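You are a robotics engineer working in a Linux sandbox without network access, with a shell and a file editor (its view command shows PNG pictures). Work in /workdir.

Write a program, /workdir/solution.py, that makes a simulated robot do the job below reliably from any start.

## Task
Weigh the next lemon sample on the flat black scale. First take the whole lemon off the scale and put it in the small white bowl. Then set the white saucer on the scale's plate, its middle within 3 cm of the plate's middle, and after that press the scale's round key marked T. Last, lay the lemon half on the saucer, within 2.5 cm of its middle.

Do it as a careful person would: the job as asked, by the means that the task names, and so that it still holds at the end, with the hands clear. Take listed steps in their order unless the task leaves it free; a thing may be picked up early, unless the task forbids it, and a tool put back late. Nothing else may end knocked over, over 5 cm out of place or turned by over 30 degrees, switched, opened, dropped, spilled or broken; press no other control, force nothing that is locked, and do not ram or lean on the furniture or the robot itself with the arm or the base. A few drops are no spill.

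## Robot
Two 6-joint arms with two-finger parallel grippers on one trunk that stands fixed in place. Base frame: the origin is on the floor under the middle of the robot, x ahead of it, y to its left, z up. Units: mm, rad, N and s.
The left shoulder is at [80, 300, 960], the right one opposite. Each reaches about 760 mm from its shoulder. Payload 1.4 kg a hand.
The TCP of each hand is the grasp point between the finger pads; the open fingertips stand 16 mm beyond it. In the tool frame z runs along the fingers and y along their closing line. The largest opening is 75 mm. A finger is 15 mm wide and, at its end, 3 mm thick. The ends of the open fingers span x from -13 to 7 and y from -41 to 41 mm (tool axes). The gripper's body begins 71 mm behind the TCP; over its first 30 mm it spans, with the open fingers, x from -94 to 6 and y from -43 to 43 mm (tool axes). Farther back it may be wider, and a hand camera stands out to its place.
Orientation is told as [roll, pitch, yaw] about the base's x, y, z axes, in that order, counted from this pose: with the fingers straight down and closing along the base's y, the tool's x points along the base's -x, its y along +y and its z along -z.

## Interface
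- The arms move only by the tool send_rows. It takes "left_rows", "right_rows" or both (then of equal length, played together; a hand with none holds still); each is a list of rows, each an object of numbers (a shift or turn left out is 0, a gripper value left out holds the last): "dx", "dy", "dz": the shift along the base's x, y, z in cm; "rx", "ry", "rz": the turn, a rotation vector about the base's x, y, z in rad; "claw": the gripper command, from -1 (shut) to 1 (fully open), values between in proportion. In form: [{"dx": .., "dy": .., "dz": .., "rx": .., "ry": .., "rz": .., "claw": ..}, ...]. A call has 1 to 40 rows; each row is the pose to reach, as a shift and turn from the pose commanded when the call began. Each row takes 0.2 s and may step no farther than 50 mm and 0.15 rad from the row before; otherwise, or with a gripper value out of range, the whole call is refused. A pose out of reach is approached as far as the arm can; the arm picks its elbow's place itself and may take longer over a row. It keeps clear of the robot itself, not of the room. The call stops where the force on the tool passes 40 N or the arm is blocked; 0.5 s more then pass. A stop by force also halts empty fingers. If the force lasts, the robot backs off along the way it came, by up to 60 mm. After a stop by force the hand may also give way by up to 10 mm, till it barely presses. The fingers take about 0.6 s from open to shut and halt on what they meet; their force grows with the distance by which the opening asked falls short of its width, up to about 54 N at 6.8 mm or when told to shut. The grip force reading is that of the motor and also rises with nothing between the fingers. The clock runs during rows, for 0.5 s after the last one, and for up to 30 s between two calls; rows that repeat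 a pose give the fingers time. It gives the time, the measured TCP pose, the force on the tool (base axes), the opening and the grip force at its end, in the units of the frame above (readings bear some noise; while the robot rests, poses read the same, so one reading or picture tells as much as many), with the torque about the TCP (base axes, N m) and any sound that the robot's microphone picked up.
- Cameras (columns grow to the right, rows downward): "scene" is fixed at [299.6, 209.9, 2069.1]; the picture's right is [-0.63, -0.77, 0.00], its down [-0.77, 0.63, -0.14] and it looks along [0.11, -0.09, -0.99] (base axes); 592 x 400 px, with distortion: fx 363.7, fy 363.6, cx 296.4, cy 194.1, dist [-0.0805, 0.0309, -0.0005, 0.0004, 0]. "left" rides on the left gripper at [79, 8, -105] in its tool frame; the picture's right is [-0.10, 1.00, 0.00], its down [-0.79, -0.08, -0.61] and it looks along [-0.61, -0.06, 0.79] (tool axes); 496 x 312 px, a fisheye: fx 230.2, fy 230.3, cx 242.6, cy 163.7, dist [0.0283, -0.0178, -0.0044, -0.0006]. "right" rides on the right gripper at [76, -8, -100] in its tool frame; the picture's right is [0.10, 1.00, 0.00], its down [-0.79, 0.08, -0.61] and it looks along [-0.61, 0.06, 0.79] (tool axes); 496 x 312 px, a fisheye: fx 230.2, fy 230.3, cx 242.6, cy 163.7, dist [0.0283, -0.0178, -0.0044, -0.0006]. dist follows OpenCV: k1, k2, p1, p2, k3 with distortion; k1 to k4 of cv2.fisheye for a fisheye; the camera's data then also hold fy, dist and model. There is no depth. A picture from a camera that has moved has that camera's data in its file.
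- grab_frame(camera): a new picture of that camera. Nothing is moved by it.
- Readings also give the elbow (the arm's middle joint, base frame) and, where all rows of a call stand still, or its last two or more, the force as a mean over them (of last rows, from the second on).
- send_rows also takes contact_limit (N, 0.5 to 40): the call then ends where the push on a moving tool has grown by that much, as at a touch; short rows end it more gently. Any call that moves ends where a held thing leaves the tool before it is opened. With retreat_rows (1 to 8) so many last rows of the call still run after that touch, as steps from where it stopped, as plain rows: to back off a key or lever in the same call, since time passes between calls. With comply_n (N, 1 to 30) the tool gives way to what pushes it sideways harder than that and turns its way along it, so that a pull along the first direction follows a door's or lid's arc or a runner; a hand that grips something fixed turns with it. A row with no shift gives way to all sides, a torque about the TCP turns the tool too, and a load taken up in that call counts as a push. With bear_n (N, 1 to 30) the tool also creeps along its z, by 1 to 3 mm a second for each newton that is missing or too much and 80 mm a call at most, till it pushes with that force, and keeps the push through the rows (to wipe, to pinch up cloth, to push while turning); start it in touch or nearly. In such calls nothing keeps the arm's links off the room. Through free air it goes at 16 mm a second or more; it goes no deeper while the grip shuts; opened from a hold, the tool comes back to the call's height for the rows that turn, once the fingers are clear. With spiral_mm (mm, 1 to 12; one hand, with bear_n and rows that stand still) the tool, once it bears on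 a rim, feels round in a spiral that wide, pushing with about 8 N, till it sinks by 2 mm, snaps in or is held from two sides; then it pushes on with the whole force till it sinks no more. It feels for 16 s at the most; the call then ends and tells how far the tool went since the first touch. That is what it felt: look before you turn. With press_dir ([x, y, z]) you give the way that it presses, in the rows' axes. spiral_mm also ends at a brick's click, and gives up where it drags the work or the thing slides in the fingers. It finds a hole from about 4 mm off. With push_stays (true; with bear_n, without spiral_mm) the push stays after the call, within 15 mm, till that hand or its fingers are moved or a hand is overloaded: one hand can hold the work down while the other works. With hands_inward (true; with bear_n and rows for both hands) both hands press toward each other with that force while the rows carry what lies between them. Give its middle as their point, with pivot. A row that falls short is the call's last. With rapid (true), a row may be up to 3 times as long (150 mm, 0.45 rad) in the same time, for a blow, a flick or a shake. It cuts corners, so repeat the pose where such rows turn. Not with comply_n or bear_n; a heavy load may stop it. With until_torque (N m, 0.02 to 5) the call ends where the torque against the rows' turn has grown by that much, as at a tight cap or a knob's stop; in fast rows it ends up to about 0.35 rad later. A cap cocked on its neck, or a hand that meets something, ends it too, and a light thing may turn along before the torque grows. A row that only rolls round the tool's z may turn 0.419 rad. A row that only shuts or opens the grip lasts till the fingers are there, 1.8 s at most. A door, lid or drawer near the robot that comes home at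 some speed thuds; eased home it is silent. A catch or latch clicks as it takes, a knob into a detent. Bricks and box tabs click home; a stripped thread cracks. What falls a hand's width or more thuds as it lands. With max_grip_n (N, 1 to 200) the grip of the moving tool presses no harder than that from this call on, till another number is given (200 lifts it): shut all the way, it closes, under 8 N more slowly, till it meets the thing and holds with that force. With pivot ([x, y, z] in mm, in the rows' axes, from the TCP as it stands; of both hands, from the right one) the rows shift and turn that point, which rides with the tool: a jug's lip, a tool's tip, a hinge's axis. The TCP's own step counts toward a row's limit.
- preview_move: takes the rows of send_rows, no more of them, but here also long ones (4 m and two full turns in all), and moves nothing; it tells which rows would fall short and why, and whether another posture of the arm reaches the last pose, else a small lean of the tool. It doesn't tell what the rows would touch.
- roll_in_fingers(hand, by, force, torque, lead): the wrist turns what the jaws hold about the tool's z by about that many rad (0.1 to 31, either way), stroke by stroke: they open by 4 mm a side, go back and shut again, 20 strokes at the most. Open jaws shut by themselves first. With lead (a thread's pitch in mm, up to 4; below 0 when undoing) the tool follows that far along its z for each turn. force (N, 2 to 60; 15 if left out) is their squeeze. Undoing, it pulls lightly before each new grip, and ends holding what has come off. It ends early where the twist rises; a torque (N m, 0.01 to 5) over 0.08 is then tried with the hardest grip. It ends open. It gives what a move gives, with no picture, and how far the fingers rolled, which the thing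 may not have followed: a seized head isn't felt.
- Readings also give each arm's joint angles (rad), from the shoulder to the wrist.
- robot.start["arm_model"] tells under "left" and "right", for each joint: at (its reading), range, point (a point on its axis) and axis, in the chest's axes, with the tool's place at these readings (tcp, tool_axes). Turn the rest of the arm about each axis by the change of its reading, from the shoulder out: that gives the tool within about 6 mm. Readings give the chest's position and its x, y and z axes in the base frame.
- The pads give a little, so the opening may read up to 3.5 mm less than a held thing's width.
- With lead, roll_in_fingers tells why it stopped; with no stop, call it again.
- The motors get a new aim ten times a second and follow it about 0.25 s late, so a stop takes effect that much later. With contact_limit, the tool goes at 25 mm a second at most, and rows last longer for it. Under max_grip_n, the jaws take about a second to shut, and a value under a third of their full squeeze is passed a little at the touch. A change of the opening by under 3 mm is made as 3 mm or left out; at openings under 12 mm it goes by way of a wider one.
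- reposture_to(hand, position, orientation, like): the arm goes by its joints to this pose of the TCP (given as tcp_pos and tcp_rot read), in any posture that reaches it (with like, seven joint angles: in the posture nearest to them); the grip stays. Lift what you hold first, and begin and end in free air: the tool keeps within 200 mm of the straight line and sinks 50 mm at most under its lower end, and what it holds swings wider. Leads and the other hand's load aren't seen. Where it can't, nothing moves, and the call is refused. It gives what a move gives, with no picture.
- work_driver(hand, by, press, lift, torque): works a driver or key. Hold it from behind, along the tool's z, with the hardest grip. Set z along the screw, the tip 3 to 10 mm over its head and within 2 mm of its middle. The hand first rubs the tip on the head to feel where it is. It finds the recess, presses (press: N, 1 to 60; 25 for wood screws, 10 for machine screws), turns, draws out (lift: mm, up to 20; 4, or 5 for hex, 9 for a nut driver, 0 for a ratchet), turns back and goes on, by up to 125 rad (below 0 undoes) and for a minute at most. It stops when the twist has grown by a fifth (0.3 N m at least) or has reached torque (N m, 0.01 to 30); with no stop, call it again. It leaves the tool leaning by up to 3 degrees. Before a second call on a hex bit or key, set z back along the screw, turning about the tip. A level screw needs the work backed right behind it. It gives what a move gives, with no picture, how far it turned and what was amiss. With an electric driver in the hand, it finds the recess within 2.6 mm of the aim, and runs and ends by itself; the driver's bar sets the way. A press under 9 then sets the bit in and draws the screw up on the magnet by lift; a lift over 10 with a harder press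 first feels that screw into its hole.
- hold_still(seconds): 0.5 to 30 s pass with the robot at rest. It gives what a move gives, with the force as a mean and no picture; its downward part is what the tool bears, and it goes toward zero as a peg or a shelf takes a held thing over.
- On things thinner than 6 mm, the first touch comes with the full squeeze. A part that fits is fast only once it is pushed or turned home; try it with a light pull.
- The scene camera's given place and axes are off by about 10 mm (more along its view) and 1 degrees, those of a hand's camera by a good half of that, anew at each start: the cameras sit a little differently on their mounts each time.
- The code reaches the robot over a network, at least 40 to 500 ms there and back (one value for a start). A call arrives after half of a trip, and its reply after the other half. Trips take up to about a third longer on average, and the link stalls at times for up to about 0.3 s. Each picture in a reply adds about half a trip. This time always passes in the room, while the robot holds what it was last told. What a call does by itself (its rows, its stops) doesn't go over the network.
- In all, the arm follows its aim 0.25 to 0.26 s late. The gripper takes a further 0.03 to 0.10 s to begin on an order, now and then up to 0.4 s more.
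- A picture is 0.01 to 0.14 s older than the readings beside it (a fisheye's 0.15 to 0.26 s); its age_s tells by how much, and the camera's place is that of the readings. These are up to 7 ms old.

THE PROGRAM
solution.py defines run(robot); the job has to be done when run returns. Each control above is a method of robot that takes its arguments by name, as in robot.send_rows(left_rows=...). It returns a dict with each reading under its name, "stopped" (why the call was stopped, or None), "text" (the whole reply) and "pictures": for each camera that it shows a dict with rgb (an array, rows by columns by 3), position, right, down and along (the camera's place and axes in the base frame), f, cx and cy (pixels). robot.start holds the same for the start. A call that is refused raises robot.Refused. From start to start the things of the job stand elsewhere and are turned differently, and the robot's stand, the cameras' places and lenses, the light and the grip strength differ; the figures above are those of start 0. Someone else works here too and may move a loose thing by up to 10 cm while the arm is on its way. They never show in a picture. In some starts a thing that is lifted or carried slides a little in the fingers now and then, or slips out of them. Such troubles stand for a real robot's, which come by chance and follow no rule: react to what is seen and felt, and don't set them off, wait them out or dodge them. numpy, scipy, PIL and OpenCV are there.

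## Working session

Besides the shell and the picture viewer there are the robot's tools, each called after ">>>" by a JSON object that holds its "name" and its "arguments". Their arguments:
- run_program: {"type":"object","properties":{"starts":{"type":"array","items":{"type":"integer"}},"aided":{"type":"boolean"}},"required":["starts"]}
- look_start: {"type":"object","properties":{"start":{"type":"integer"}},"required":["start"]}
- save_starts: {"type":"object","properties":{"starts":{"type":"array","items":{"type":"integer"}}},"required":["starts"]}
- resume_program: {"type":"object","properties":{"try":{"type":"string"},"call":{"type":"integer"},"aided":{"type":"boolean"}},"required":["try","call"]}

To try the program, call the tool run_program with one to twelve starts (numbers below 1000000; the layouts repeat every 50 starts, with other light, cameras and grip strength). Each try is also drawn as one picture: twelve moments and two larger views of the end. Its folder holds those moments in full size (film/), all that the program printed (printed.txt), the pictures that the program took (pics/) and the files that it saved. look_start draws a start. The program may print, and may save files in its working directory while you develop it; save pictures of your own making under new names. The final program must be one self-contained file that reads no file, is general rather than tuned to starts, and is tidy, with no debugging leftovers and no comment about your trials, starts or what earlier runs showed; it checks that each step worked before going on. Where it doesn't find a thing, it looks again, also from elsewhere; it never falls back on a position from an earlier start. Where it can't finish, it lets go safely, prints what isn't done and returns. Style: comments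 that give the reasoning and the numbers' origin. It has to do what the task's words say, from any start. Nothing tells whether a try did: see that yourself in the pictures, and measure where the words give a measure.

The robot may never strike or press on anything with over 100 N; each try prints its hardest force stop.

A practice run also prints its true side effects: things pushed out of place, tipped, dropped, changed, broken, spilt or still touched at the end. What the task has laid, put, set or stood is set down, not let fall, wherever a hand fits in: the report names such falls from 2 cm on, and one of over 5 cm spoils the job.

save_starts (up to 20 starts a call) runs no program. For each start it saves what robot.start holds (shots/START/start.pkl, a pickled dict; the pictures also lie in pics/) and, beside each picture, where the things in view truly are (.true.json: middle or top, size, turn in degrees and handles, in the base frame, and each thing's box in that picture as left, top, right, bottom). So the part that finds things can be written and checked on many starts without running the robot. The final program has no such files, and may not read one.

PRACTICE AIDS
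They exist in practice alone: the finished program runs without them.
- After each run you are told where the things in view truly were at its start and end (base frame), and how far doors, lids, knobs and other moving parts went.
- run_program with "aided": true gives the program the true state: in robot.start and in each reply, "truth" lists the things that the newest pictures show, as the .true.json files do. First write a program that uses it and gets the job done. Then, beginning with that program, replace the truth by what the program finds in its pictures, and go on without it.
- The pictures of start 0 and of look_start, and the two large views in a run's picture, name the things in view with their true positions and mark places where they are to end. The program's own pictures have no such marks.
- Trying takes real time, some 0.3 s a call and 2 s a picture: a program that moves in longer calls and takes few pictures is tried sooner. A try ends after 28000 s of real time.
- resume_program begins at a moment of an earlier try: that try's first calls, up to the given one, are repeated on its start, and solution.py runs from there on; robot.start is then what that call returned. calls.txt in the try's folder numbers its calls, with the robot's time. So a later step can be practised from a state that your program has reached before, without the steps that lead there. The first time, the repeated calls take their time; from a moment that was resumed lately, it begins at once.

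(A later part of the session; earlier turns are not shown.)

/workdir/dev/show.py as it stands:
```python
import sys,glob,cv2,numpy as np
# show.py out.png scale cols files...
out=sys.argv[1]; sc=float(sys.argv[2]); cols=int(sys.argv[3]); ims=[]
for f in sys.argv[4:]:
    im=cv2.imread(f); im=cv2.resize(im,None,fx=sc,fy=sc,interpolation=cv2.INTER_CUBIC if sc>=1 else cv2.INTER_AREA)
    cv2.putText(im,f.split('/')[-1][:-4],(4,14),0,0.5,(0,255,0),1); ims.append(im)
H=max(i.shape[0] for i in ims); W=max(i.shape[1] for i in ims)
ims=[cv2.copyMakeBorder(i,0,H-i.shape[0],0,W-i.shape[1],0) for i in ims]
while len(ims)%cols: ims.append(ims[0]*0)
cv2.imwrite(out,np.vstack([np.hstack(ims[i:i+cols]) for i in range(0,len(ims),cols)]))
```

```bash
cd /workdir && sed -n '/PICK.*HALF/,$p' runs/010_start35/trace.txt | cut -c1-210;  sed -n '/PICK.*SAUCER/,/TARE/p' runs/010_start41/trace.txt | cut -c1-200
```

```text
[161.1] PICK RIGHT HALF c1.2 [ 509.2 -229.9  941.2] tilt48 side46 roll-82 bend1.14
[169.6]   travel right [ 494.3 -295.1 1001.5] err [ 0.2 -1.1 -1. ]
[169.6]   view 26 right bowl:U(73,44)[1.5 8.8 0.1] half:s(100,86)[0.8 8.6 1.9] scale:s(100,88)[ 1.1  5.5 -0. ] lemon:s(39,95)[ 0.8 10.6 -1.8] saucer:s(77,100)[0.2 5.7 0.2]
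[172.3]   glide right [ 501.9 -264.6  971.4] err [1.6 0.3 1.6] [ 0.4 -0.5  0.2] F [-0.9, -0.7, 1.1]
[172.3]   view 27 right bowl:M(75,31)[1.4 8.9 0.4] half:s(100,96)[1.  7.6 2.2] scale:s(100,96)[ 1.2  5.3 -0. ] lemon:s(38,86)[ 0.7 10.8 -1.6] saucer:s(61,100)[0.2 5.6 0.2]
[174.7]   glide right [ 506.5 -246.1  953.7] err [-0.1  0.8 -1. ] [-0.   0.2 -0.1] F [4.2, -2.5, 1.2]
[174.7]   view 28 right bowl:M(75,19)[1.4 8.9 0.5] half:s(100,84)[1.1 7.4 2.3] scale:h lemon:s(38,95)[ 0.7 10.8 -1.6] saucer:s(52,90)[0.2 5.6 0.2]
[176.6]   glide right [ 509.6 -233.3  941.8] err [-0.4 -0.6 -0.4] [0. 0. 0.] F [0.7, -1.1, 1.5]
[176.6]   view 29 right bowl:M(75,29)[1.4 8.9 0.5] half:s(100,82)[1.1 7.3 2.3] scale:h lemon:s(34,100)[ 0.7 10.9 -1.6] saucer:s(50,75)[0.2 5.6 0.1]
[179.6]   fingers right 0 -> 50.4 force 15.6
[181.7]   glide right [ 508.9 -234.2  970. ] err [-1.6  0.1 -4.3] [-0.4  0.8 -0.1] F [-1.8, -0.6, -2.9]
[181.7]   view 30 right bowl:M(75,19)[1.4 8.9 0.4] scale:h lemon:s(43,96)[ 0.8 10.9 -1.7] saucer:s(45,100)[0.2 5.6 0.1] half:s(75,81)[0.9 8.9 1.8]
[181.7]      in hand half [ 9.1  0.1 19.6] axis [-74.7  -7.7 -66.1] tilt 1.7
[181.7] PUT RIGHT HALF 
[181.7]   plan put c3.6 [633.8  54.9 967. ] tilt57 side6 roll-11 bend0.48 
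[185.4]   !! stopped in row 9 (right hand): the held thing left the tool; the commanded pose is now the measured one ['stopped in row 9 (right hand): the held thing left the tool; the commanded pose is now the 
[185.4] SETBACK the right arm was stopped: stopped in row 9 (right hand): the held thing left the tool; the commanded pose is now the measured one
[185.4] RECOVER  
[187.2]   fingers right 25 -> 24.4 force 0.1
[190.2]   glide right [ 491.2 -198.7 1012.8] err [-0.7  0.6 -4.3] [-0.2  0.5  0.2] F [-0.2, 1.4, -3.2]
[196.6]   travel right [ 260. -300. 1040.] err [-0.4  0.2  2.8]
[196.6] SURVEY  
[196.6]   view 31 scene saucer:s(100,100)[0.8 7.  0.1] bowl:s(77,95)[ 2.1 10.7  0.3] lemon:s(80,87)[ 1.1 12.5 -1.9] half:s(100,100)[3.4 9.9 0. ] scale:s(100,100)[ 1.7  6.8 -0. ]
[196.6] PICK LEFT HALF c1.5 [ 490.9 -188.   939.5] tilt48 side1 roll-0 bend0.38
[204.6]   travel left [ 446.6 -137.9  999.7] err [ 1.2 -0.8 -0.2]
[204.6] SETBACK the half is not where it was
[204.6]   view 32 left bowl:M(45,60)[ 2.1 10.7  0.3] scale:h lemon:h saucer:h half:M(100,2)[-29.6  88.9   0. ]
[204.6] RECOVER  
[211.6]   travel left [ 260.  300. 1040.] err [ 0.9 -0.2  2. ]
[211.6] SURVEY  
[211.6]   search scene half True [ 527.8 -270.6  920. ]
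[211.6]   view 33 scene saucer:s(100,100)[0.7 7.  0.1] bowl:s(77,95)[ 2.  10.8  0.2] lemon:s(79,86)[ 0.7 12.7 -2. ] half:s(100,100)[ 2.8 11.4  0. ] scale:s(100,100)[ 1.6  6.8 -0.1]
[211.6] PICK RIGHT HALF c0.4 [ 521.1 -270.1  939.5] tilt48 side-7 roll7 bend1.72
[216.3]   travel right [ 454.4 -265.6  999.7] err [ 0.2  1.8 -2.3]
[216.3]   view 34 right bowl:U(52,48)[ 1.7 10.8 -0.6] scale:s(96,96)[ 1.3  7.  -0.1] lemon:s(34,100)[ 0.5 12.4 -3. ] saucer:s(100,100)[ 0.4  7.2 -0. ] half:s(100,100)[ 1.6 11.3  0.2]
[219.1]   glide right [ 486.6 -268.   969.8] err [-0.6 -0.8 -1.2] [-0.2  0.  -0. ] F [-3.4, 0.4, -1.0]
[219.1]   view 35 right bowl:h(36,20) scale:s(50,93)[ 1.4  6.9 -0.1] lemon:h(29,100) saucer:s(100,100)[ 0.3  7.2 -0. ] half:s(100,100)[ 0.9 10.1  0.2]
[221.4]   glide right [ 506.  -270.5  951.8] err [ 0.5 -0.   0.8] [ 0.  -0.   0.1] F [-1.6, 1.1, 0.5]
[221.4]   view 36 right bowl:h(18,30) scale:h lemon:h(23,100) saucer:s(93,98)[ 0.3  7.2 -0. ] half:s(100,100)[ 1.1 10.   0.2]
[223.5]   glide right [ 519.5 -271.5  939.7] err [-0.4  0.5 -0.6] [ 0.1  0.2 -0. ] F [-2.4, -0.8, -0.2]
[223.5]   view 37 right bowl:h scale:h lemon:h(23,100) saucer:s(86,90)[ 0.3  7.1 -0. ] half:s(100,100)[ 1.3 10.   0.1]
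[227.2]   fingers right 0 -> 50.1 force 16.3
[231.0]   glide right [ 521.4 -270.8  968.7] err [1.7 0.  3.8] [ 0.  -0.4 -0. ] F [2.7, 0.4, -1.3]
[231.0]   view 38 right bowl:h(30,65) scale:h lemon:h saucer:s(84,100)[ 0.3  7.2 -0. ] half:s(77,84)[ 3.9 10.8  0.2]
[231.0]      in hand half [ 9.7  1.7 20.1] axis [-72.   -0.6 -69.4] tilt 1.5
[231.0] PUT RIGHT HALF 
[231.0]   plan put c5.9 [633.1  56.7 969.4] tilt57 side-15 roll19 bend0.40 
[237.9]   travel right [633.1  56.7 997.4] err [-2.3  0.2  1.7]
[237.9]   view 39 right bowl:h scale:h lemon:h saucer:s(100,86)[ 0.5  8.9 -0. ] half:s(84,98)[ 4.8 10.8 -0.5]
[237.9]      in hand half [15.7  1.1 31.5] axis [-68.3   0.4 -73. ] tilt 17.9
[237.9]   plan put c7.5 [627.   56.1 981.8] tilt58 side-15 roll18 bend0.42 
[241.4]   glide right [ 627.    56.1 1009.8] err [ 0.8  0.7 -1.3] [-0.2 -0.2  0.1] F [4.6, 3.0, 0.8]
[241.4]   view 40 right bowl:h scale:h lemon:h saucer:s(86,100)[ 1.2  9.3 -0. ] half:s(84,100)[ 5.4 10.1 -0.3]
[241.4]      in hand half [15.5  1.3 32.3] axis [-68.3   0.5 -73. ] tilt 18.8
[241.4]   plan put c7.7 [626.9  56.2 982.1] tilt58 side-15 roll18 bend0.40 
[243.6]   glide right [626.9  56.2 992.1] err [-1.5  0.8  0.9] [0.2 0.1 0. ] F [5.9, 4.9, 1.1]
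[243.6]   view 41 right bowl:h scale:s(52,100)[ 1.3  7.2 -0. ] lemon:h saucer:s(82,100)[ 1.4  9.3 -0. ] half:s(84,98)[ 5.8  9.7 -1.1]
[243.6]      in hand half [15.2  1.3 32.6] axis [-67.8   0.2 -73.5] tilt 19.2
[243.6]   plan put c7.9 [626.8  56.1 982.2] tilt58 side-15 roll18 bend0.40 
[243.6] LET_GO RIGHT HALF 
[248.6]   fingers right 68 -> 68.3 force 0.1
[251.8]   glide right [ 594.9   46.3 1030. ] err [ 0.7 -0.7 -3.8] [-0.5  0.4  0.2] F [6.4, 4.3, 3.2]
[258.6]   travel right [ 260. -300. 1040.] err [ 1.2 -0.5  3.9]
[258.6] SURVEY  
[258.6]   view 42 scene saucer:s(100,100)[1.2 7.8 0. ] bowl:s(77,95)[ 2.8 11.3 -0.4] lemon:s(82,85)[ 1.7 13.  -2.9] half:s(100,100)[ 2.5  7.7 -2.3] scale:s(100,100)[ 2.2  7.7 -0. ]
[ 81.8] PICK RIGHT SAUCER c0.3 [355.6 218.8 944.4] tilt66 side4 roll92 bend1.55
[ 88.7]   travel right [314.7 147.5 981. ] err [-2.3 -0.2 -4.4]
[ 88.7]   view 13 right saucer:s(96,100)[17.6 -7.5  2.2] bowl:h half:h scale:h lemon:h
[ 91.7]   glide right [334.4 184.7 963. ] err [ 0.  -0.7  1.6] [0.2 0.3 0.5] F [-2.7, -3.6, 1.0]
[ 91.7]   view 14 right saucer:s(91,100)[17.3 -6.8  2.5] bowl:h half:h scale:h lemon:h
[ 94.1]   glide right [346.4 206.9 952.2] err [-0.1  1.2 -1.3] [0.3 0.1 0.1] F [-1.9, -4.1, 1.0]
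[ 94.1]   view 15 right saucer:s(89,100)[16.9 -6.2  2.5] bowl:h half:h scale:h lemon:h
[100.3]   glide right [354.2 221.7 945. ] err [ 0.6 -0.1 -0.9] [-0.3 -0.2 -0.4] F [1.2, 0.8, 1.0]
[100.3]   view 16 right saucer:s(89,98)[17.3 -6.1  2.6] bowl:h half:h scale:h lemon:h
[102.2]   fingers right 0 -> 2.0 force 56.8
[107.8]   glide right [354.  221.6 965.1] err [-2.3 -1.8 -3.3] [-0.8  0.7  0.5] F [-0.1, 0.2, -5.3]
[107.8]   view 17 right bowl:h half:h scale:h lemon:h saucer:s(73,100)[14.8 -9.3  6.4]
[107.8]      in hand saucer [-0.6  7.3 74.4] axis [ -2.   93.9 -34.4] tilt 3.9
[107.8] PUT RIGHT SAUCER 
[107.8]   plan put c0.1 [523.3 -35.5 958.7] tilt69 side-6 roll95 bend1.91 
[115.1]   travel right [523.3 -35.5 980.7] err [-0.3 -1.2  3.4]
[115.1]   view 18 right bowl:h half:h scale:s(100,100)[14.6 -8.5 -0. ] lemon:h saucer:s(75,95)[  7.  -17.7   0.6]
[115.1]      in hand saucer [10.5  4.  76.1] axis [ -9.   94.4 -31.6] tilt 5.4
[115.1]   plan put c0.9 [527.2 -45.8 963.5] tilt70 side-5 roll94 bend1.92 
[117.0]   glide right [527.2 -45.8 985.5] err [-0.1  0.4 -0.5] [-0.1  0.3 -0.1] F [-5.0, -1.2, -1.3]
[117.0]   view 19 right bowl:h half:h scale:s(96,100)[14.8 -8.5 -0. ] lemon:h saucer:s(75,100)[  7.2 -15.6   0.5]
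[117.0]      in hand saucer [12.1  4.4 77.1] axis [ -8.9  94.6 -31.3] tilt 4.5
[117.0]   plan put c0.9 [527.1 -47.8 963.6] tilt70 side-5 roll94 bend1.92 
[119.0]   glide right [527.1 -47.8 973.6] err [0.2 0.6 2.2] [-0.1 -0.1 -0.2] F [0.2, -0.1, 1.2]
[119.0]   view 20 right bowl:h half:h scale:s(91,100)[14.9 -8.7 -0. ] lemon:h saucer:s(77,100)[  7.6 -14.6   0.8]
[119.0]      in hand saucer [12.6  4.7 78.3] axis [ -8.8  94.6 -31.3] tilt 4.1
[119.0]   plan put c0.9 [526.3 -49.  963.7] tilt70 side-5 roll94 bend1.92 
[119.0] LET_GO RIGHT SAUCER 
[123.3]   fingers right 18 -> 18.5 force 0.1
[126.5]   glide right [472.7 -69.  982.1] err [2.2 0.  3.4] [ 0.5 -0.4  0.1] F [4.1, 1.0, -1.5]
[133.5]   travel right [ 260. -300. 1040.] err [-0.  -0.1  0.4]
[133.5] SURVEY  
[133.5]   view 21 scene saucer:s(100,100)[ 12.1 -10.9   0. ] bowl:s(86,98)[10.  -9.9 -0. ] lemon:s(100,100)[10.8 -9.9 -1.4] half:s(100,100)[ 8.8 -7.3  4.6] scale:s(100,100)[11.5 -9.8 -0. ]
[133.5] TARE  
```

```bash
cd /workdir && python3 dev/show.py v/a.png 1.6 2 runs/010_start41/ann_017.jpg runs/010_start41/ann_018.jpg runs/010_start41/ann_020.jpg runs/010_start35/ann_027.jpg runs/010_start35/ann_038.jpg runs/010_start35/ann_041.jpg; grep -A3 "view 1[789]" runs/010_start28/trace.txt | cut -c1-200
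```

```text
[119.6]   view 17 left bowl:h half:h scale:h lemon:h saucer:s(75,98)[7.9 1.6 2.3]
[119.6]      in hand saucer [ -1.  -10.5  74.8] axis [  0.5 -92.9 -37.1] tilt 3.0
[119.6] PUT LEFT SAUCER 
[119.6]   plan put c0.2 [576.5 127.1 960.2] tilt66 side-5 roll-89 bend1.88 
--
[126.5]   view 18 left bowl:h half:h scale:s(100,100)[8.9 3.6 0. ] lemon:h saucer:s(75,93)[7.8 3.9 2. ]
[126.5]      in hand saucer [-1.1 -9.7 75. ] axis [  0.  -93.1 -36.5] tilt 2.5
[126.5]   plan put c0.2 [576.4 125.3 959.5] tilt67 side-4 roll-89 bend1.89 
[128.2]   glide left [576.4 125.3 981.5] err [ 0.   0.5 -1.4] [-0.   0.6 -0. ] F [-2.5, 1.3, -1.0]
[128.2]   view 19 left bowl:h half:h scale:s(100,100)[8.9 3.4 0. ] lemon:h saucer:s(75,93)[7.2 4.  1.6]
[128.2]      in hand saucer [-1.2 -9.6 75.1] axis [ -0.  -93.1 -36.5] tilt 2.3
[128.2]   plan put c0.2 [576.3 125.2 959.6] tilt67 side-4 roll-89 bend1.89 
[130.1]   glide left [576.3 125.2 969.6] err [ 1.  -0.1  2. ] [0.  0.1 0.3] F [0.7, 0.6, 1.6]
```

View /workdir/v/a.png

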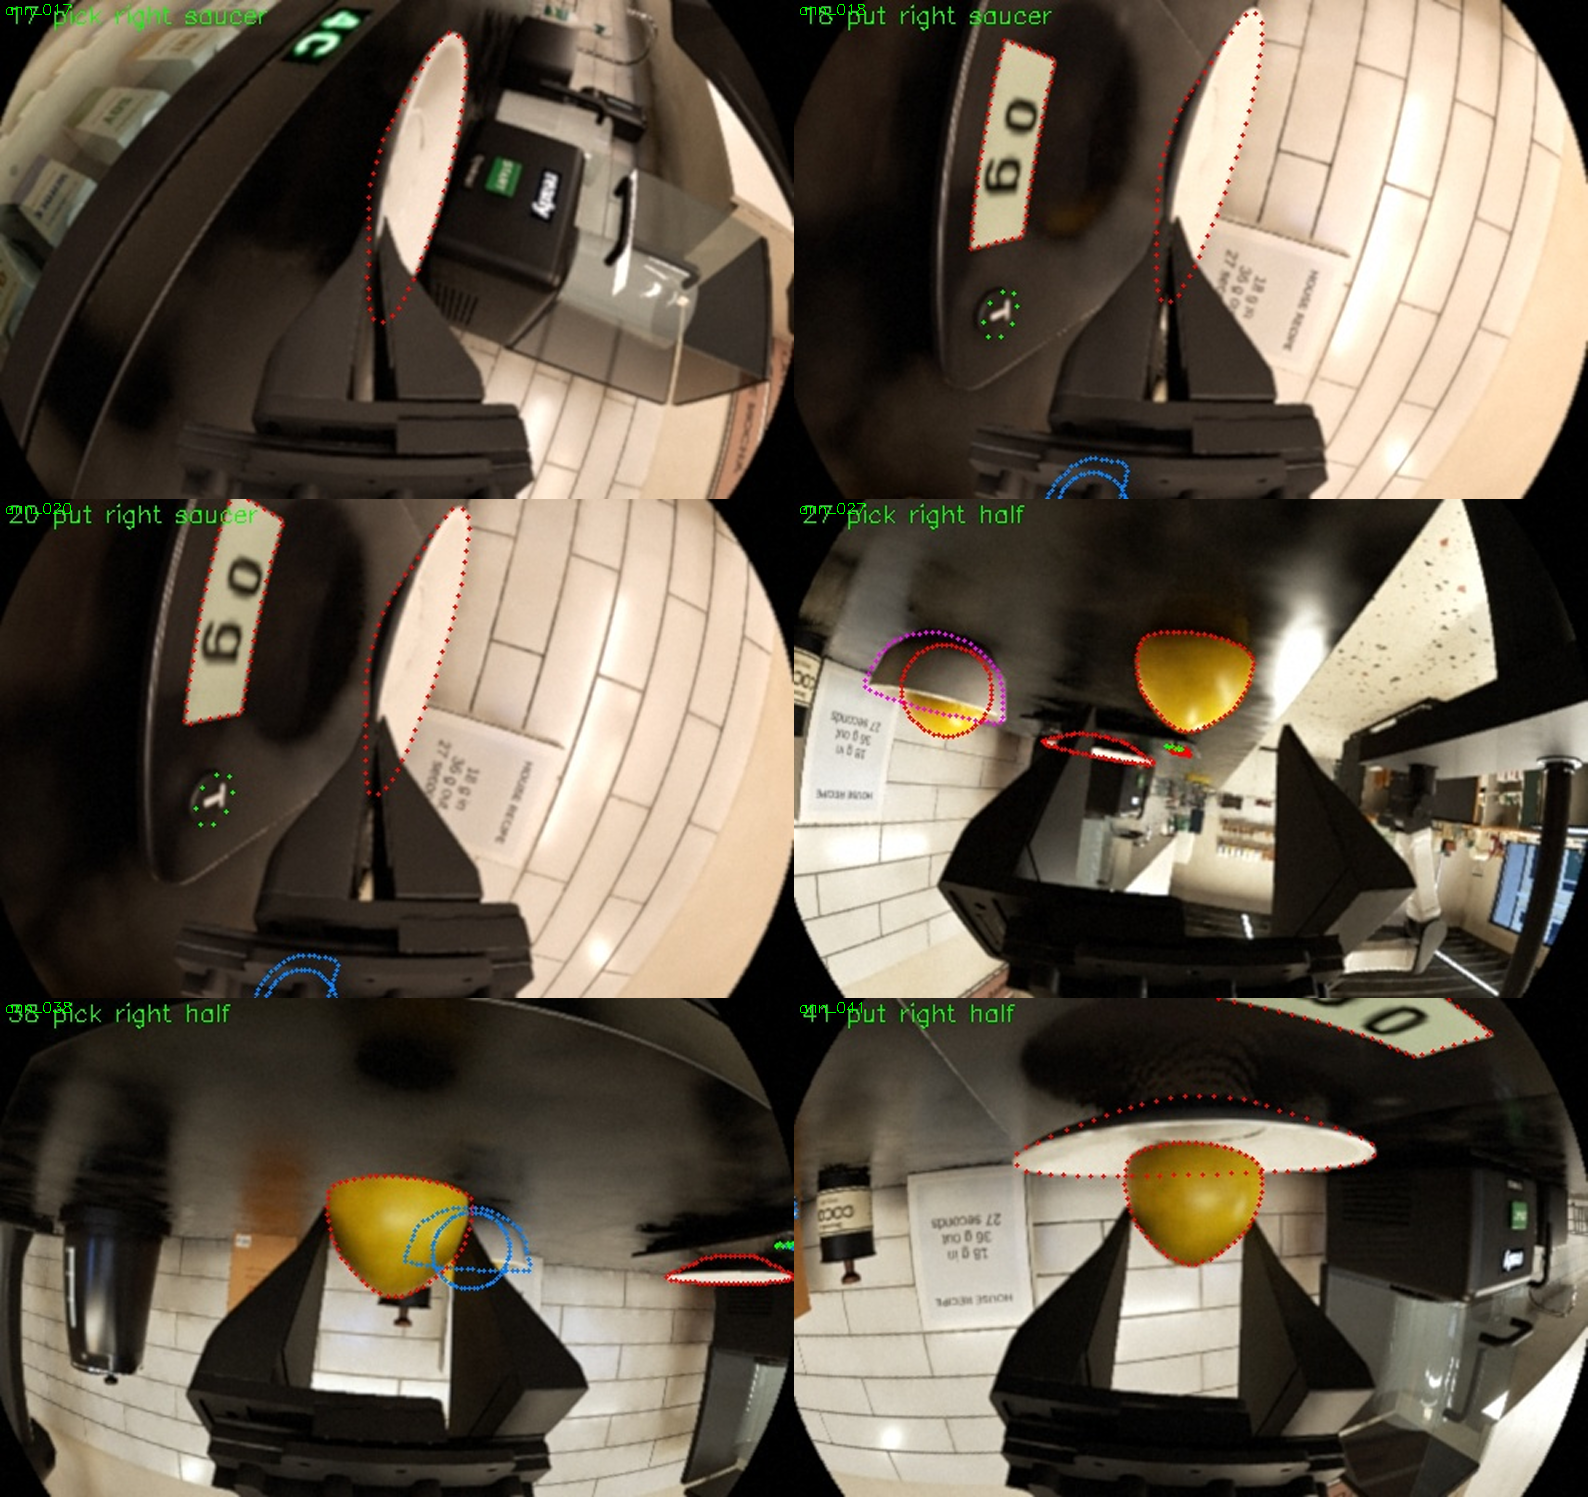

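```bash
cd /workdir && sed -n '/PICK.*SAUCER/,/TARE/p' runs/010_start28/trace.txt | tail -12 | cut -c1-200
```

```text
[128.2]   plan put c0.2 [576.3 125.2 959.6] tilt67 side-4 roll-89 bend1.89 
[130.1]   glide left [576.3 125.2 969.6] err [ 1.  -0.1  2. ] [0.  0.1 0.3] F [0.7, 0.6, 1.6]
[130.1]   view 20 left bowl:h half:h scale:s(100,100)[9.2 3.6 0. ] lemon:h saucer:s(73,98)[7.8 3.7 1.7]
[130.1]      in hand saucer [-1.3 -9.5 74.7] axis [ -0.2 -93.2 -36.3] tilt 1.9
[130.1]   plan put c0.2 [576.9 125.4 959.6] tilt67 side-4 roll-89 bend1.89 
[130.1] LET_GO LEFT SAUCER 
[134.4]   fingers left 18 -> 17.6 force 0.0
[137.6]   glide left [523.3 143.4 981.6] err [ 1.6 -1.   2. ] [-0.2 -0.4  0.2] F [4.1, -1.8, -0.8]
[144.6]   travel left [ 260.  300. 1040.] err [-1.2  0.9  0.3]
[144.6] SURVEY  
[144.6]   view 21 scene saucer:s(100,100)[7.9 4.2 0. ] bowl:s(82,100)[9.3 7.2 0.8] lemon:s(100,100)[ 9.1  7.3 -1.8] half:s(100,100)[7.1 6.1 1.3] scale:s(100,100)[8.7 4.7 0. ]
[144.6] TARE  
```

>>> {"name": "run_program", "arguments": {"starts": [24,27,9,11,15,25,22,44], "aided": true}}

```text
start 24: the program ran to its end; ended at 329 s after 154 calls; force stops 0; side effects: none; picture: runs/011_start24/film.png
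truly, at the start (base frame, mm): lemon middle [540.0, -9.0, 966.0]; sugar bowl middle [602.0, -355.0, 941.0], turned 3.0 degrees; saucer middle [532.0, 217.0, 930.0], turned -149.0 degrees; kitchen scale pan top [542.0, 0.0, 938.0], turned -90.0 degrees; kitchen scale tare button middle [438.0, -55.0, 939.0], slid to -0.0 (shut 0.0, open 2.0); lemon half middle [439.0, -311.0, 939.0], turned -137.0 degrees; blender start key middle [616.0, 430.0, 982.0], slid to -0.0 (shut 0.0, open 4.0); soy drink carton middle [522.0, 299.0, 602.0], turned -90.0 degrees; kitchen scale middle [524.0, 0.0, 929.0], turned -90.0 degrees; whole milk carton middle [522.0, 187.0, 602.0], turned -89.0 degrees; oat drink carton middle [520.0, 411.0, 602.0], turned -91.0 degrees; cold brew bottle middle [522.0, -274.0, 573.0], turned -89.0 degrees; cold brew bottle middle [523.0, -366.0, 573.0], turned -91.0 degrees; bottle fridge door middle [410.0, -322.0, 490.0], turned to 0.0 degrees (shut 0.0, open 100.0); milk fridge door middle [410.0, 298.0, 490.0], turned to 0.0 degrees (shut 0.0, open 100.0); cold brew bottle middle [522.0, -181.0, 573.0], turned -93.0 degrees
truly, at the end (base frame, mm): lemon middle [594.0, -361.0, 953.0]; sugar bowl middle [600.0, -357.0, 941.0], turned 5.0 degrees; saucer middle [541.0, 1.0, 948.0], turned -172.0 degrees; kitchen scale pan top [542.0, 0.0, 938.0], turned -90.0 degrees; kitchen scale tare button middle [438.0, -55.0, 939.0], slid to -0.0 (shut 0.0, open 2.0); lemon half middle [538.0, 0.0, 963.0], turned -117.0 degrees; blender start key middle [616.0, 430.0, 982.0], slid to -0.0 (shut 0.0, open 4.0); kitchen scale middle [524.0, 0.0, 929.0], turned -90.0 degrees
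truly, parts that move: kitchen scale tare button slides from 0 (shut) to 2 (open) mm: -0 at the start, -0 to 2 on the way, -0 at the end; blender start key slides from 0 (shut) to 4 (open) mm: -0 at the start, -0 to -0 on the way, -0 at the end; bottle fridge door turns from 0 (shut) to 100 (open) degrees: 0 at the start, 0 to 0 on the way, 0 at the end; milk fridge door turns from 0 (shut) to 100 (open) degrees: 0 at the start, 0 to 0 on the way, 0 at the end; kettle lid turns from 0 (shut) to 82 (open) degrees: -0 at the start, -0 to -0 on the way, -0 at the end; kettle switch turns from 0 (shut) to 14 (open) degrees: 0 at the start, 0 to 0 on the way, 0 at the end

start 27: the program ran to its end; ended at 279 s after 121 calls; force stops 0; side effects: none; picture: runs/011_start27/film.png
truly, at the start (base frame, mm): lemon middle [555.0, -9.0, 966.0]; sugar bowl middle [609.0, -220.0, 941.0], turned -90.0 degrees; saucer middle [538.0, 254.0, 930.0], turned 1.0 degrees; kitchen scale pan top [557.0, 0.0, 938.0], turned -90.0 degrees; kitchen scale tare button middle [453.0, -55.0, 939.0], slid to -0.0 (shut 0.0, open 2.0); lemon half middle [462.0, -155.0, 939.0], turned 116.0 degrees; blender start key middle [516.0, 430.0, 982.0], slid to -0.0 (shut 0.0, open 4.0); blender jar middle [613.0, 430.0, 1165.0], turned -90.0 degrees; blender sound hood middle [616.0, 430.0, 1288.0], turned to -0.0 degrees (shut 0.0, open 95.0); spare blender jar middle [608.0, 645.0, 1015.0], turned -90.0 degrees
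truly, at the end (base frame, mm): lemon middle [604.0, -224.0, 953.0]; sugar bowl middle [608.0, -222.0, 941.0], turned -89.0 degrees; saucer middle [558.0, 0.0, 948.0], turned -25.0 degrees; kitchen scale pan top [557.0, 0.0, 938.0], turned -90.0 degrees; kitchen scale tare button middle [453.0, -55.0, 939.0], slid to -0.0 (shut 0.0, open 2.0); lemon half middle [554.0, 0.0, 963.0], turned 133.0 degrees; blender start key middle [516.0, 430.0, 982.0], slid to -0.0 (shut 0.0, open 4.0); blender jar middle [613.0, 430.0, 1165.0], turned -90.0 degrees; kitchen scale middle [539.0, 0.0, 929.0], turned -90.0 degrees
truly, parts that move: kitchen scale tare button slides from 0 (shut) to 2 (open) mm: -0 at the start, -0 to 2 on the way, -0 at the end; blender start key slides from 0 (shut) to 4 (open) mm: -0 at the start, -0 to -0 on the way, -0 at the end; blender sound hood turns from 0 (shut) to 95 (open) degrees: -0 at the start, -0 to -0 on the way, -0 at the end
Setback: no way found to bring the saucer to its place.
Setback: no way found to bring the saucer to its place.

start 9: the program ran to its end; ended at 239 s after 106 calls; force stops 0; side effects: none; picture: runs/011_start9/film.png
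truly, at the start (base frame, mm): lemon middle [526.0, 513.0, 966.0]; sugar bowl middle [621.0, 325.0, 941.0], turned -143.0 degrees; saucer middle [158.0, 636.0, 930.0], turned -116.0 degrees; kitchen scale tare button middle [486.0, 409.0, 939.0], slid to -0.0 (shut 0.0, open 2.0); lemon half middle [540.0, 257.0, 939.0], turned -61.0 degrees; kitchen scale middle [508.0, 508.0, 929.0], turned -45.0 degrees; blender start key middle [167.0, 775.0, 982.0], slid to -0.0 (shut 0.0, open 4.0); blender jar middle [235.0, 843.0, 1165.0], turned -45.0 degrees
truly, at the end (base frame, mm): lemon middle [621.0, 329.0, 953.0]; sugar bowl middle [620.0, 327.0, 941.0], turned -140.0 degrees; saucer middle [522.0, 523.0, 948.0], turned -178.0 degrees; kitchen scale pan top [521.0, 521.0, 938.0], turned -45.0 degrees; kitchen scale tare button middle [486.0, 409.0, 939.0], slid to -0.0 (shut 0.0, open 2.0); lemon half middle [521.0, 523.0, 963.0], turned -15.0 degrees; kitchen scale middle [508.0, 508.0, 929.0], turned -45.0 degrees
truly, parts that move: kitchen scale tare button slides from 0 (shut) to 2 (open) mm: -0 at the start, -0 to 2 on the way, -0 at the end; blender start key slides from 0 (shut) to 4 (open) mm: -0 at the start, -0 to -0 on the way, -0 at the end; blender sound hood turns from 0 (shut) to 95 (open) degrees: -0 at the start, -0 to -0 on the way, -0 at the end

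start 11: the program ran to its end; ended at 201 s after 100 calls; force stops 0; side effects: none; picture: runs/011_start11/film.png
truly, at the start (base frame, mm): lemon middle [521.0, -534.0, 966.0]; sugar bowl middle [410.0, -721.0, 941.0], turned -135.0 degrees; saucer middle [593.0, -286.0, 930.0], turned 98.0 degrees; kitchen scale pan top [529.0, -529.0, 938.0], turned -135.0 degrees; kitchen scale tare button middle [416.0, -494.0, 939.0], slid to -0.0 (shut 0.0, open 2.0); lemon half middle [260.0, -605.0, 939.0], turned 99.0 degrees; kitchen scale middle [516.0, -516.0, 929.0], turned -135.0 degrees
truly, at the end (base frame, mm): lemon middle [406.0, -719.0, 953.0]; sugar bowl middle [410.0, -721.0, 941.0], turned -134.0 degrees; saucer middle [527.0, -530.0, 948.0], turned 71.0 degrees; kitchen scale pan top [529.0, -529.0, 938.0], turned -135.0 degrees; kitchen scale tare button middle [416.0, -494.0, 939.0], slid to -0.0 (shut 0.0, open 2.0); lemon half middle [524.0, -528.0, 963.0], turned 129.0 degrees; kitchen scale middle [516.0, -516.0, 929.0], turned -135.0 degrees
truly, parts that move: kitchen scale tare button slides from 0 (shut) to 2 (open) mm: -0 at the start, -0 to 2 on the way, -0 at the end; blender start key slides from 0 (shut) to 4 (open) mm: -0 at the start, -0 to -0 on the way, -0 at the end

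start 15: the program ran to its end; ended at 214 s after 99 calls; force stops 0; side effects: none; picture: runs/011_start15/film.png
truly, at the start (base frame, mm): lemon middle [567.0, -509.0, 966.0]; sugar bowl middle [456.0, -697.0, 941.0], turned -135.0 degrees; saucer middle [629.0, -150.0, 930.0], turned -155.0 degrees; kitchen scale pan top [575.0, -504.0, 938.0], turned -135.0 degrees; kitchen scale tare button middle [462.0, -469.0, 939.0], slid to -0.0 (shut 0.0, open 2.0); lemon half middle [252.0, -619.0, 939.0], turned 104.0 degrees; kitchen scale middle [562.0, -491.0, 929.0], turned -135.0 degrees
truly, at the end (base frame, mm): lemon middle [450.0, -695.0, 953.0]; sugar bowl middle [455.0, -696.0, 941.0], turned -136.0 degrees; saucer middle [575.0, -503.0, 948.0], turned 168.0 degrees; kitchen scale pan top [575.0, -504.0, 938.0], turned -135.0 degrees; kitchen scale tare button middle [462.0, -469.0, 939.0], slid to -0.0 (shut 0.0, open 2.0); lemon half middle [574.0, -501.0, 963.0], turned -164.0 degrees; kitchen scale middle [562.0, -491.0, 929.0], turned -135.0 degrees
truly, parts that move: kitchen scale tare button slides from 0 (shut) to 2 (open) mm: -0 at the start, -0 to 2 on the way, -0 at the end; blender start key slides from 0 (shut) to 4 (open) mm: -0 at the start, -0 to -0 on the way, -0 at the end; kettle lid turns from 0 (shut) to 82 (open) degrees: -0 at the start, -0 to -0 on the way, -0 at the end; kettle switch turns from 0 (shut) to 14 (open) degrees: 0 at the start, 0 to 0 on the way, 0 at the end
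Setback: the half is not where it was.

start 25: the program ran to its end; ended at 200 s after 94 calls; force stops 0; side effects: none; picture: runs/011_start25/film.png
truly, at the start (base frame, mm): lemon middle [537.0, -550.0, 966.0]; sugar bowl middle [426.0, -738.0, 941.0], turned -135.0 degrees; saucer middle [619.0, -223.0, 930.0], turned -2.0 degrees; kitchen scale pan top [545.0, -545.0, 938.0], turned -135.0 degrees; kitchen scale tare button middle [433.0, -510.0, 939.0], slid to -0.0 (shut 0.0, open 2.0); lemon half middle [313.0, -591.0, 939.0], turned -14.0 degrees; kitchen scale middle [532.0, -532.0, 929.0], turned -135.0 degrees
truly, at the end (base frame, mm): lemon middle [423.0, -735.0, 953.0]; sugar bowl middle [426.0, -737.0, 941.0], turned -134.0 degrees; saucer middle [545.0, -547.0, 948.0], turned -37.0 degrees; kitchen scale pan top [545.0, -545.0, 938.0], turned -135.0 degrees; kitchen scale tare button middle [433.0, -510.0, 939.0], slid to -0.0 (shut 0.0, open 2.0); lemon half middle [545.0, -546.0, 963.0], turned -14.0 degrees; kitchen scale middle [532.0, -532.0, 929.0], turned -135.0 degrees
truly, parts that move: kitchen scale tare button slides from 0 (shut) to 2 (open) mm: -0 at the start, -0 to 2 on the way, -0 at the end; blender start key slides from 0 (shut) to 4 (open) mm: -0 at the start, -0 to -0 on the way, -0 at the end

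start 22: the program ran to its end; ended at 230 s after 96 calls; force stops 0; side effects: none; picture: runs/011_start22/film.png
truly, at the start (base frame, mm): lemon middle [617.0, -9.0, 966.0]; sugar bowl middle [671.0, -220.0, 941.0], turned -90.0 degrees; saucer middle [543.0, 206.0, 930.0], turned 67.0 degrees; kitchen scale pan top [619.0, 0.0, 938.0], turned -90.0 degrees; kitchen scale tare button middle [515.0, -55.0, 939.0], slid to -0.0 (shut 0.0, open 2.0); lemon half middle [560.0, -223.0, 939.0], turned -123.0 degrees; blender start key middle [516.0, 430.0, 982.0], slid to -0.0 (shut 0.0, open 4.0); blender jar middle [613.0, 430.0, 1165.0], turned -90.0 degrees; blender sound hood middle [616.0, 430.0, 1288.0], turned to -0.0 degrees (shut 0.0, open 95.0); kitchen scale middle [601.0, 0.0, 929.0], turned -90.0 degrees
truly, at the end (base frame, mm): lemon middle [665.0, -222.0, 953.0]; sugar bowl middle [669.0, -222.0, 941.0], turned -89.0 degrees; saucer middle [620.0, -1.0, 948.0], turned 50.0 degrees; kitchen scale pan top [619.0, 0.0, 938.0], turned -90.0 degrees; kitchen scale tare button middle [515.0, -55.0, 939.0], slid to -0.0 (shut 0.0, open 2.0); lemon half middle [617.0, -1.0, 963.0], turned -74.0 degrees; blender start key middle [516.0, 430.0, 982.0], slid to -0.0 (shut 0.0, open 4.0); blender jar middle [613.0, 430.0, 1165.0], turned -90.0 degrees
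truly, parts that move: kitchen scale tare button slides from 0 (shut) to 2 (open) mm: -0 at the start, -0 to 2 on the way, -0 at the end; blender start key slides from 0 (shut) to 4 (open) mm: -0 at the start, -0 to -0 on the way, -0 at the end; blender sound hood turns from 0 (shut) to 95 (open) degrees: -0 at the start, -0 to -0 on the way, -0 at the end

start 44: the program ran to its end; ended at 250 s after 96 calls; force stops 0; side effects: none; picture: runs/011_start44/film.png
truly, at the start (base frame, mm): lemon middle [596.0, 37.0, 966.0]; sugar bowl middle [660.0, -242.0, 941.0], turned -80.0 degrees; saucer middle [529.0, 360.0, 930.0], turned 158.0 degrees; kitchen scale pan top [598.0, 46.0, 938.0], turned -90.0 degrees; kitchen scale tare button middle [494.0, -9.0, 939.0], slid to -0.0 (shut 0.0, open 2.0); lemon half middle [497.0, -238.0, 939.0], turned -62.0 degrees; blender start key middle [616.0, 430.0, 982.0], slid to -0.0 (shut 0.0, open 4.0); soy drink carton middle [522.0, 299.0, 602.0], turned -90.0 degrees; kitchen scale middle [580.0, 46.0, 929.0], turned -90.0 degrees; oat drink carton middle [520.0, 411.0, 602.0], turned -91.0 degrees; whole milk carton middle [522.0, 187.0, 602.0], turned -89.0 degrees; cold brew bottle middle [522.0, -274.0, 573.0], turned -89.0 degrees; cold brew bottle middle [523.0, -366.0, 573.0], turned -91.0 degrees; milk fridge door middle [410.0, 298.0, 490.0], turned to 0.0 degrees (shut 0.0, open 100.0); bottle fridge door middle [410.0, -322.0, 490.0], turned to 0.0 degrees (shut 0.0, open 100.0); cold brew bottle middle [522.0, -181.0, 573.0], turned -93.0 degrees
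truly, at the end (base frame, mm): lemon middle [652.0, -242.0, 953.0]; sugar bowl middle [657.0, -244.0, 941.0], turned -77.0 degrees; saucer middle [598.0, 46.0, 948.0], turned 126.0 degrees; kitchen scale pan top [598.0, 46.0, 938.0], turned -90.0 degrees; kitchen scale tare button middle [494.0, -9.0, 939.0], slid to -0.0 (shut 0.0, open 2.0); lemon half middle [596.0, 45.0, 963.0], turned -61.0 degrees; blender start key middle [616.0, 430.0, 982.0], slid to -0.0 (shut 0.0, open 4.0); kitchen scale middle [580.0, 46.0, 929.0], turned -90.0 degrees
truly, parts that move: kitchen scale tare button slides from 0 (shut) to 2 (open) mm: -0 at the start, -0 to 1.7 on the way, -0 at the end; blender start key slides from 0 (shut) to 4 (open) mm: -0 at the start, -0 to -0 on the way, -0 at the end; milk fridge door turns from 0 (shut) to 100 (open) degrees: 0 at the start, 0 to 0 on the way, 0 at the end; bottle fridge door turns from 0 (shut) to 100 (open) degrees: 0 at the start, 0 to 0 on the way, 0 at the end; blender sound hood turns from 0 (shut) to 95 (open) degrees: -0 at the start, -0 to -0 on the way, -0 at the end
```

```bash
cd /workdir; grep -v "glide\|in hand\|plan put" runs/011_start27/trace.txt | head -75 | cut -c1-200
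```

```text
[  0.0] PREPARE  
[  0.0]   search scene saucer True [542.3 248.8 926. ]
[  0.0]   search scene bowl True [ 616.6 -221.9  930.8]
[  0.0]   search scene lemon True [559.2 -11.3 960.7]
[  0.0]   search scene half True [ 468.5 -158.6  923.3]
[  0.0]   search scene scale False 
[  0.0]   view 0 scene saucer:s(100,100)[ 4.3 -5.2  5.3] bowl:s(100,100)[ 7.4 -2.3 12.1] lemon:s(100,98)[ 3.9 -2.4 -4.1] half:s(100,100)[ 6.4 -3.6  3.3]
[  6.5]   travel left [ 260.  300. 1040.] err [-0.1  0.5  1.5]
[ 10.0]   travel right [ 260. -300. 1040.] err [-0.1 -0.   0.6]
[ 14.4]   travel left [ 331.5  130.5 1115. ] err [ 0.3 -1.9 -5.3]
[ 14.4]   calibrate left True support 0.98 [  0.9  -2.2 -21.5]
[ 14.4]   view 1 left saucer:s(34,100)[ 3.4 -3.5  3.4] bowl:s(100,95)[ 5.5 -1.4  6.8] lemon:s(100,95)[ 3.9 -2.6  3. ] half:s(100,100)[ 4.2 -1.9  5. ]
[ 19.8]   travel left [ 260.  300. 1040.] err [-0.3  0.3  0.2]
[ 24.2]   travel right [ 337.  -139.9 1115. ] err [-0.1  0.5 -3.2]
[ 24.2]   calibrate right True support 0.84 [2.3 1.9 4.1]
[ 24.2]   view 2 right saucer:s(100,100)[ 2.6 -1.6  3.6] bowl:s(100,98)[ 4.9 -0.2  4.6] lemon:s(100,93)[ 3.2 -0.4  3.2] half:s(66,100)[ 3.6 -0.4  4.9]
[ 29.1]   travel right [ 260. -300. 1040.] err [ 1.8 -0.8 -0.2]
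[ 29.1] SURVEY  
[ 29.1]   search scene scale True [ 438.3 -185.8  938. ]
[ 29.1]   view 3 scene saucer:s(100,100)[ 2.3 -1.7  3.5] bowl:s(100,100)[4.7 0.1 5.1] lemon:s(100,98)[ 2.9 -0.8  3.4] half:s(100,100)[3.9 0.1 5.2] scale:s(75,64)[   4.4 -182.4   -0. ]
[ 29.1] PICK RIGHT LEMON c0.5 [558.  -11.4 968.2] tilt39 side25 roll-59 bend0.54
[ 42.2]   travel right [ 536.6  -63.8 1038.1] err [-1.6  0.8  3.5]
[ 42.2]   view 4 right saucer:s(100,100)[ 2.8 -1.6  4.3] bowl:h lemon:s(100,100)[ 2.6 -1.1  3.4] half:h scale:h
[ 45.7]   view 5 right saucer:s(77,95)[ 2.8 -1.5  4.4] bowl:h lemon:s(100,100)[ 2.3 -1.4  3.4] half:h scale:h
[ 48.6]   view 6 right saucer:s(38,100)[ 2.8 -1.6  4.3] bowl:h lemon:s(100,98)[ 2.2 -1.8  3.4] half:h scale:h
[ 51.0]   view 7 right saucer:h bowl:h lemon:s(95,96)[ 2.3 -1.8  3.4] half:h scale:h
[ 54.3]   fingers right 0 -> 52.2 force 22.5
[ 62.9]   view 8 right saucer:h bowl:h half:h scale:h lemon:s(57,75)[ 3.8 -3.5  4.3]
[ 62.9] PUT RIGHT LEMON 
[ 73.3]   travel right [ 611.7 -219.5 1010.6] err [-0.4  1.3  0.6]
[ 73.3]   view 9 right saucer:h bowl:s(82,93)[ 2.8 -2.1  4.9] half:h scale:h lemon:s(55,90)[ 4.2 -1.1  4.1]
[ 75.6]   view 10 right saucer:h bowl:s(84,91)[ 2.6 -2.3  4.9] half:h scale:h lemon:s(57,88)[ 4.1 -1.6  4.1]
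[ 79.1]   view 11 right saucer:h bowl:s(70,95)[ 2.7 -2.3  4.8] half:h scale:h lemon:s(32,89)[ 4.4 -2.2  3.8]
[ 79.1] LET_GO RIGHT LEMON 
[ 84.0]   fingers right 66 -> 66.2 force 0.2
[ 93.0]   travel right [ 260. -300. 1040.] err [-0.8 -1.1  0.1]
[ 93.0] SURVEY  
[ 93.0]   search scene scale False 
[ 93.0]   view 12 scene saucer:s(100,100)[ 3.2 -1.6  5.3] bowl:s(100,100)[4.3 0.2 6.5] lemon:s(100,98)[4.9 0.6 3.8] half:s(100,100)[3.4 0.6 6.6] scale:U(75,60)[   3.3 -182.    -0. ]
[ 93.0]   search left scale True [465.8  -6.8 938. ]
[ 93.0]   view 13 left scale:s(100,98)[13.6 -6.8  0. ]
[ 93.0] PICK LEFT SAUCER c0.1 [469.8 247.6 948.4] tilt69 side1 roll-94 bend2.42
[103.7]   travel left [385.8 244.9 980.6] err [ 1.7 -0.5  3. ]
[103.7]   view 14 left saucer:s(100,100)[ 5.  -2.1  8.2] bowl:h half:h lemon:h scale:h
[107.5]   view 15 left saucer:s(91,100)[ 5.2 -1.3  8.6] bowl:h half:h lemon:h scale:h
[110.6]   view 16 left saucer:s(91,100)[ 5.4 -1.   8.7] bowl:h half:h lemon:h scale:h
[113.3]   view 17 left saucer:s(89,100)[ 5.7 -0.8  8.8] bowl:h half:h lemon:h scale:h
[115.5]   fingers left 0 -> 1.6 force 53.8
[119.9]   view 18 left bowl:h half:h lemon:h scale:h saucer:s(71,100)[ 4.3 -0.8 10.6]
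[119.9] PUT LEFT SAUCER 
[125.3]   travel left [499.3  19.9 982.6] err [-1.3 -1.5  0.5]
[125.3]   view 19 left bowl:h half:h lemon:h scale:s(96,100)[ 7.3 -4.   0. ] saucer:s(71,98)[ 4.3 -3.5  2.5]
[127.8]   view 20 left bowl:h half:h lemon:h scale:s(95,100)[ 8.5 -2.   0. ] saucer:s(71,98)[ 5.7 -0.1  2.5]
[130.3]   view 21 left bowl:h half:h lemon:h scale:s(91,100)[ 8.4 -1.8  0. ] saucer:s(71,98)[ 5.8 -1.   1.8]
[130.3] LET_GO LEFT SAUCER 
[135.2]   fingers left 18 -> 17.6 force 0.0
[145.7]   travel left [ 260.  300. 1040.] err [-0.9 -0.5 -2.6]
[145.7] SURVEY  
[145.7]   search scene scale False 
[145.7]   view 22 scene saucer:s(100,100)[ 4.8 -1.6 -0. ] bowl:s(96,100)[ 5.4 -0.3  2.9] lemon:s(100,96)[6.1 0.1 2.4] half:s(100,100)[4.6 0.3 2.8] scale:U(100,59)[ 8.5 -1.5  0. ]
[145.7]   view 23 left scale:s(100,96)[ 6.9 -0.5  0. ]
[145.7] TARE  
[154.0]   travel right [ 461.9  -54.6 1002.7] err [-0.1  2.1  0.8]
[154.0]   view 24 right bowl:s(80,98)[5.1 0.  1.7] half:s(100,100)[4.  0.3 2.2] lemon:s(41,100)[ 5.4 -0.1 -1. ] scale:s(100,100)[ 5.4 -1.8 -0. ] saucer:s(73,98)[ 4.8 -1.4  0.2]
[154.0]      width 47.0
[156.7]   view 25 right bowl:s(73,98)[5.1 0.1 1.7] half:s(100,100)[3.8 0.3 2.4] lemon:s(41,96)[ 5.3 -0.2 -1.2] scale:s(100,100)[ 5.3 -2.  -0. ] saucer:s(57,100)[ 4.7 -1.4  0.3]
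[156.7]      width 47.0
[167.2]   !! None ['heard: click']
[167.2]   pressed F [5.7, 3.6, 5.3] tip-key [ 1.5  1.8 -2.6]
[172.1]   text width 28.0
[172.1]   view 26 right scale:s(100,100)[ 5.6 -2.1 -0. ]
[172.1]      width 28.0
[178.0]   travel right [ 260. -300. 1040.] err [ 0.3 -0.1 -0.7]
[178.0] SURVEY  
[178.0]   search scene scale True [450.3  48.3 938. ]
```

```bash
cd /workdir && grep -v "glide\|in hand\|plan put\|travel" runs/011_start24/trace.txt | head -50 | cut -c1-200
```

```text
[  0.0] PREPARE  
[  0.0]   search scene saucer True [534.2 228.6 927.5]
[  0.0]   search scene bowl True [ 605.6 -336.9  930.3]
[  0.0]   search scene lemon True [540.3   5.7 958.9]
[  0.0]   search scene half True [ 446.5 -292.3  931.1]
[  0.0]   search scene scale False 
[  0.0]   view 0 scene saucer:s(100,84)[ 2.3 11.5  5.9] bowl:s(100,100)[ 3.7 18.9  9.7] lemon:s(100,96)[ 0.3 14.7 -7.6] half:s(100,80)[ 7.4 18.7 11.1]
[ 24.2]   calibrate left True support 1.00 [-2.2 -0.8 -4.2]
[ 24.2]   view 1 left saucer:s(75,100)[2.3 7.2 1.3] bowl:s(100,89)[ 4.3 14.3  9.1] lemon:s(100,96)[2.6 8.9 2.9] half:s(100,100)[ 6.9 13.   6.2]
[ 33.4]   calibrate right True support 0.91 [ 7.3 -2.   9.4]
[ 33.4]   view 2 right saucer:s(100,100)[2.2 6.1 1.6] bowl:s(79,93)[ 4.2 11.4  9.1] lemon:s(100,93)[2.4 7.5 3.3] half:h
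[ 38.3] SURVEY  
[ 38.3]   search scene scale False 
[ 38.3]   view 3 scene saucer:s(100,75)[2.1 6.1 0.5] bowl:s(100,100)[ 4.3 12.   9.9] lemon:s(100,98)[2.2 7.4 3. ] half:s(100,100)[ 5.7 11.2  6.3]
[ 38.3]   search left scale True [432.5  16.5 938. ]
[ 38.3]   view 4 left scale:s(100,100)[-6.4 16.5 -0. ]
[ 38.3] PICK RIGHT LEMON c0.3 [542.4  -3.8 968.7] tilt42 side31 roll-61 bend0.59
[ 51.0]   view 5 right saucer:s(77,91)[1.8 4.9 0.9] bowl:h lemon:s(100,93)[1.6 5.8 3.7] half:h scale:s(100,100)[ 1.   9.7 -0. ]
[ 54.1]   view 6 right saucer:s(66,95)[ 1.9  5.3 -0. ] bowl:h lemon:s(100,93)[1.7 6.4 2.4] half:h scale:s(100,100)[1.5 8.6 0. ]
[ 56.9]   view 7 right saucer:h bowl:h lemon:s(100,88)[1.5 7.1 1.5] half:h scale:s(100,98)[1.7 8.  0. ]
[ 64.0]   view 8 right saucer:h bowl:h lemon:s(100,86)[1.2 7.9 1. ] half:h scale:s(100,70)[1.8 7.7 0. ]
[ 70.1]   fingers right 0 -> 52.2 force 21.0
[ 74.8]   view 9 right saucer:h bowl:h half:h scale:s(100,100)[2.  7.5 0. ] lemon:U(68,66)[ 2.7  7.1 -0.5]
[ 74.8] PUT RIGHT LEMON 
[ 86.3]   view 10 right saucer:h bowl:s(82,98)[0.7 7.2 3.7] half:h scale:h lemon:s(55,87)[4.7 7.9 1.8]
[ 88.6]   view 11 right saucer:h bowl:s(79,100)[0.8 6.6 3.6] half:h scale:h lemon:s(55,87)[4.  7.  1.5]
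[ 91.4]   view 12 right saucer:h bowl:s(70,97)[1.2 6.9 3.2] half:h scale:h lemon:s(57,88)[4.2 7.1 1.1]
[ 91.4] LET_GO RIGHT LEMON 
[ 95.9]   fingers right 66 -> 66.1 force 0.1
[104.9] SURVEY  
[104.9]   search scene scale False 
[104.9]   view 13 scene saucer:s(100,79)[ 1.9  6.5 -1.1] bowl:s(96,100)[ 3.1 10.9  3.9] lemon:s(100,98)[ 3.8 11.3  2.7] half:s(100,100)[ 4.5 11.1  4.1] scale:U(100,36)[1.8 9.1 0. ]
[104.9]   view 14 left scale:s(100,100)[1.3 9.3 0. ]
[104.9] PICK LEFT SAUCER c0.5 [465.7 246.  941.7] tilt66 side-3 roll94 bend2.43
[115.5]   view 15 left saucer:s(98,100)[ 2.8  6.4 -1.1] bowl:h half:h scale:s(30,100)[2.5 9.1 0. ] lemon:h
[119.3]   view 16 left saucer:s(93,98)[ 3.   5.8 -1. ] bowl:h half:h scale:h lemon:h
[122.2]   view 17 left saucer:s(89,96)[ 2.7  5.2 -1. ] bowl:h half:h scale:h lemon:h
[124.6]   view 18 left saucer:s(89,96)[ 2.5  4.8 -0.9] bowl:h half:h scale:h lemon:h
[126.6]   fingers left 0 -> 1.5 force 58.2
[130.8]   view 19 left bowl:h half:h scale:h lemon:h(20,36) saucer:s(77,98)[2.5 6.  0.8]
[130.8] PUT LEFT SAUCER 
[135.5]   view 20 left bowl:h(36,70) half:h scale:h(32,44) lemon:s(41,91)[ 3.9 10.9  3.7] saucer:s(77,98)[3.3 3.7 1.7]
[137.6]   view 21 left bowl:h(18,80) half:h scale:h(39,68) lemon:s(41,96)[ 4.  10.9  3.8] saucer:s(77,98)[4.4 5.2 2.4]
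[139.9]   view 22 left bowl:h(36,60) half:h scale:h lemon:s(39,95)[ 4.  10.9  3.6] saucer:s(77,98)[3.3 3.  2.3]
[139.9] LET_GO LEFT SAUCER 
[144.6]   fingers left 18 -> 17.7 force 0.1
[158.2] SURVEY  
[158.2]   search scene scale False 
[158.2]   view 23 scene saucer:s(100,77)[ 3.2  6.3 -0. ] bowl:s(93,100)[3.2 9.9 4.2] lemon:s(100,98)[ 4.1 10.3  3.1] half:s(100,100)[ 4.7 10.3  4. ] scale:U(100,36)[2.3 8.7 0. ]
[158.2]   view 24 left scale:s(100,100)[1.6 9.4 0. ]
```

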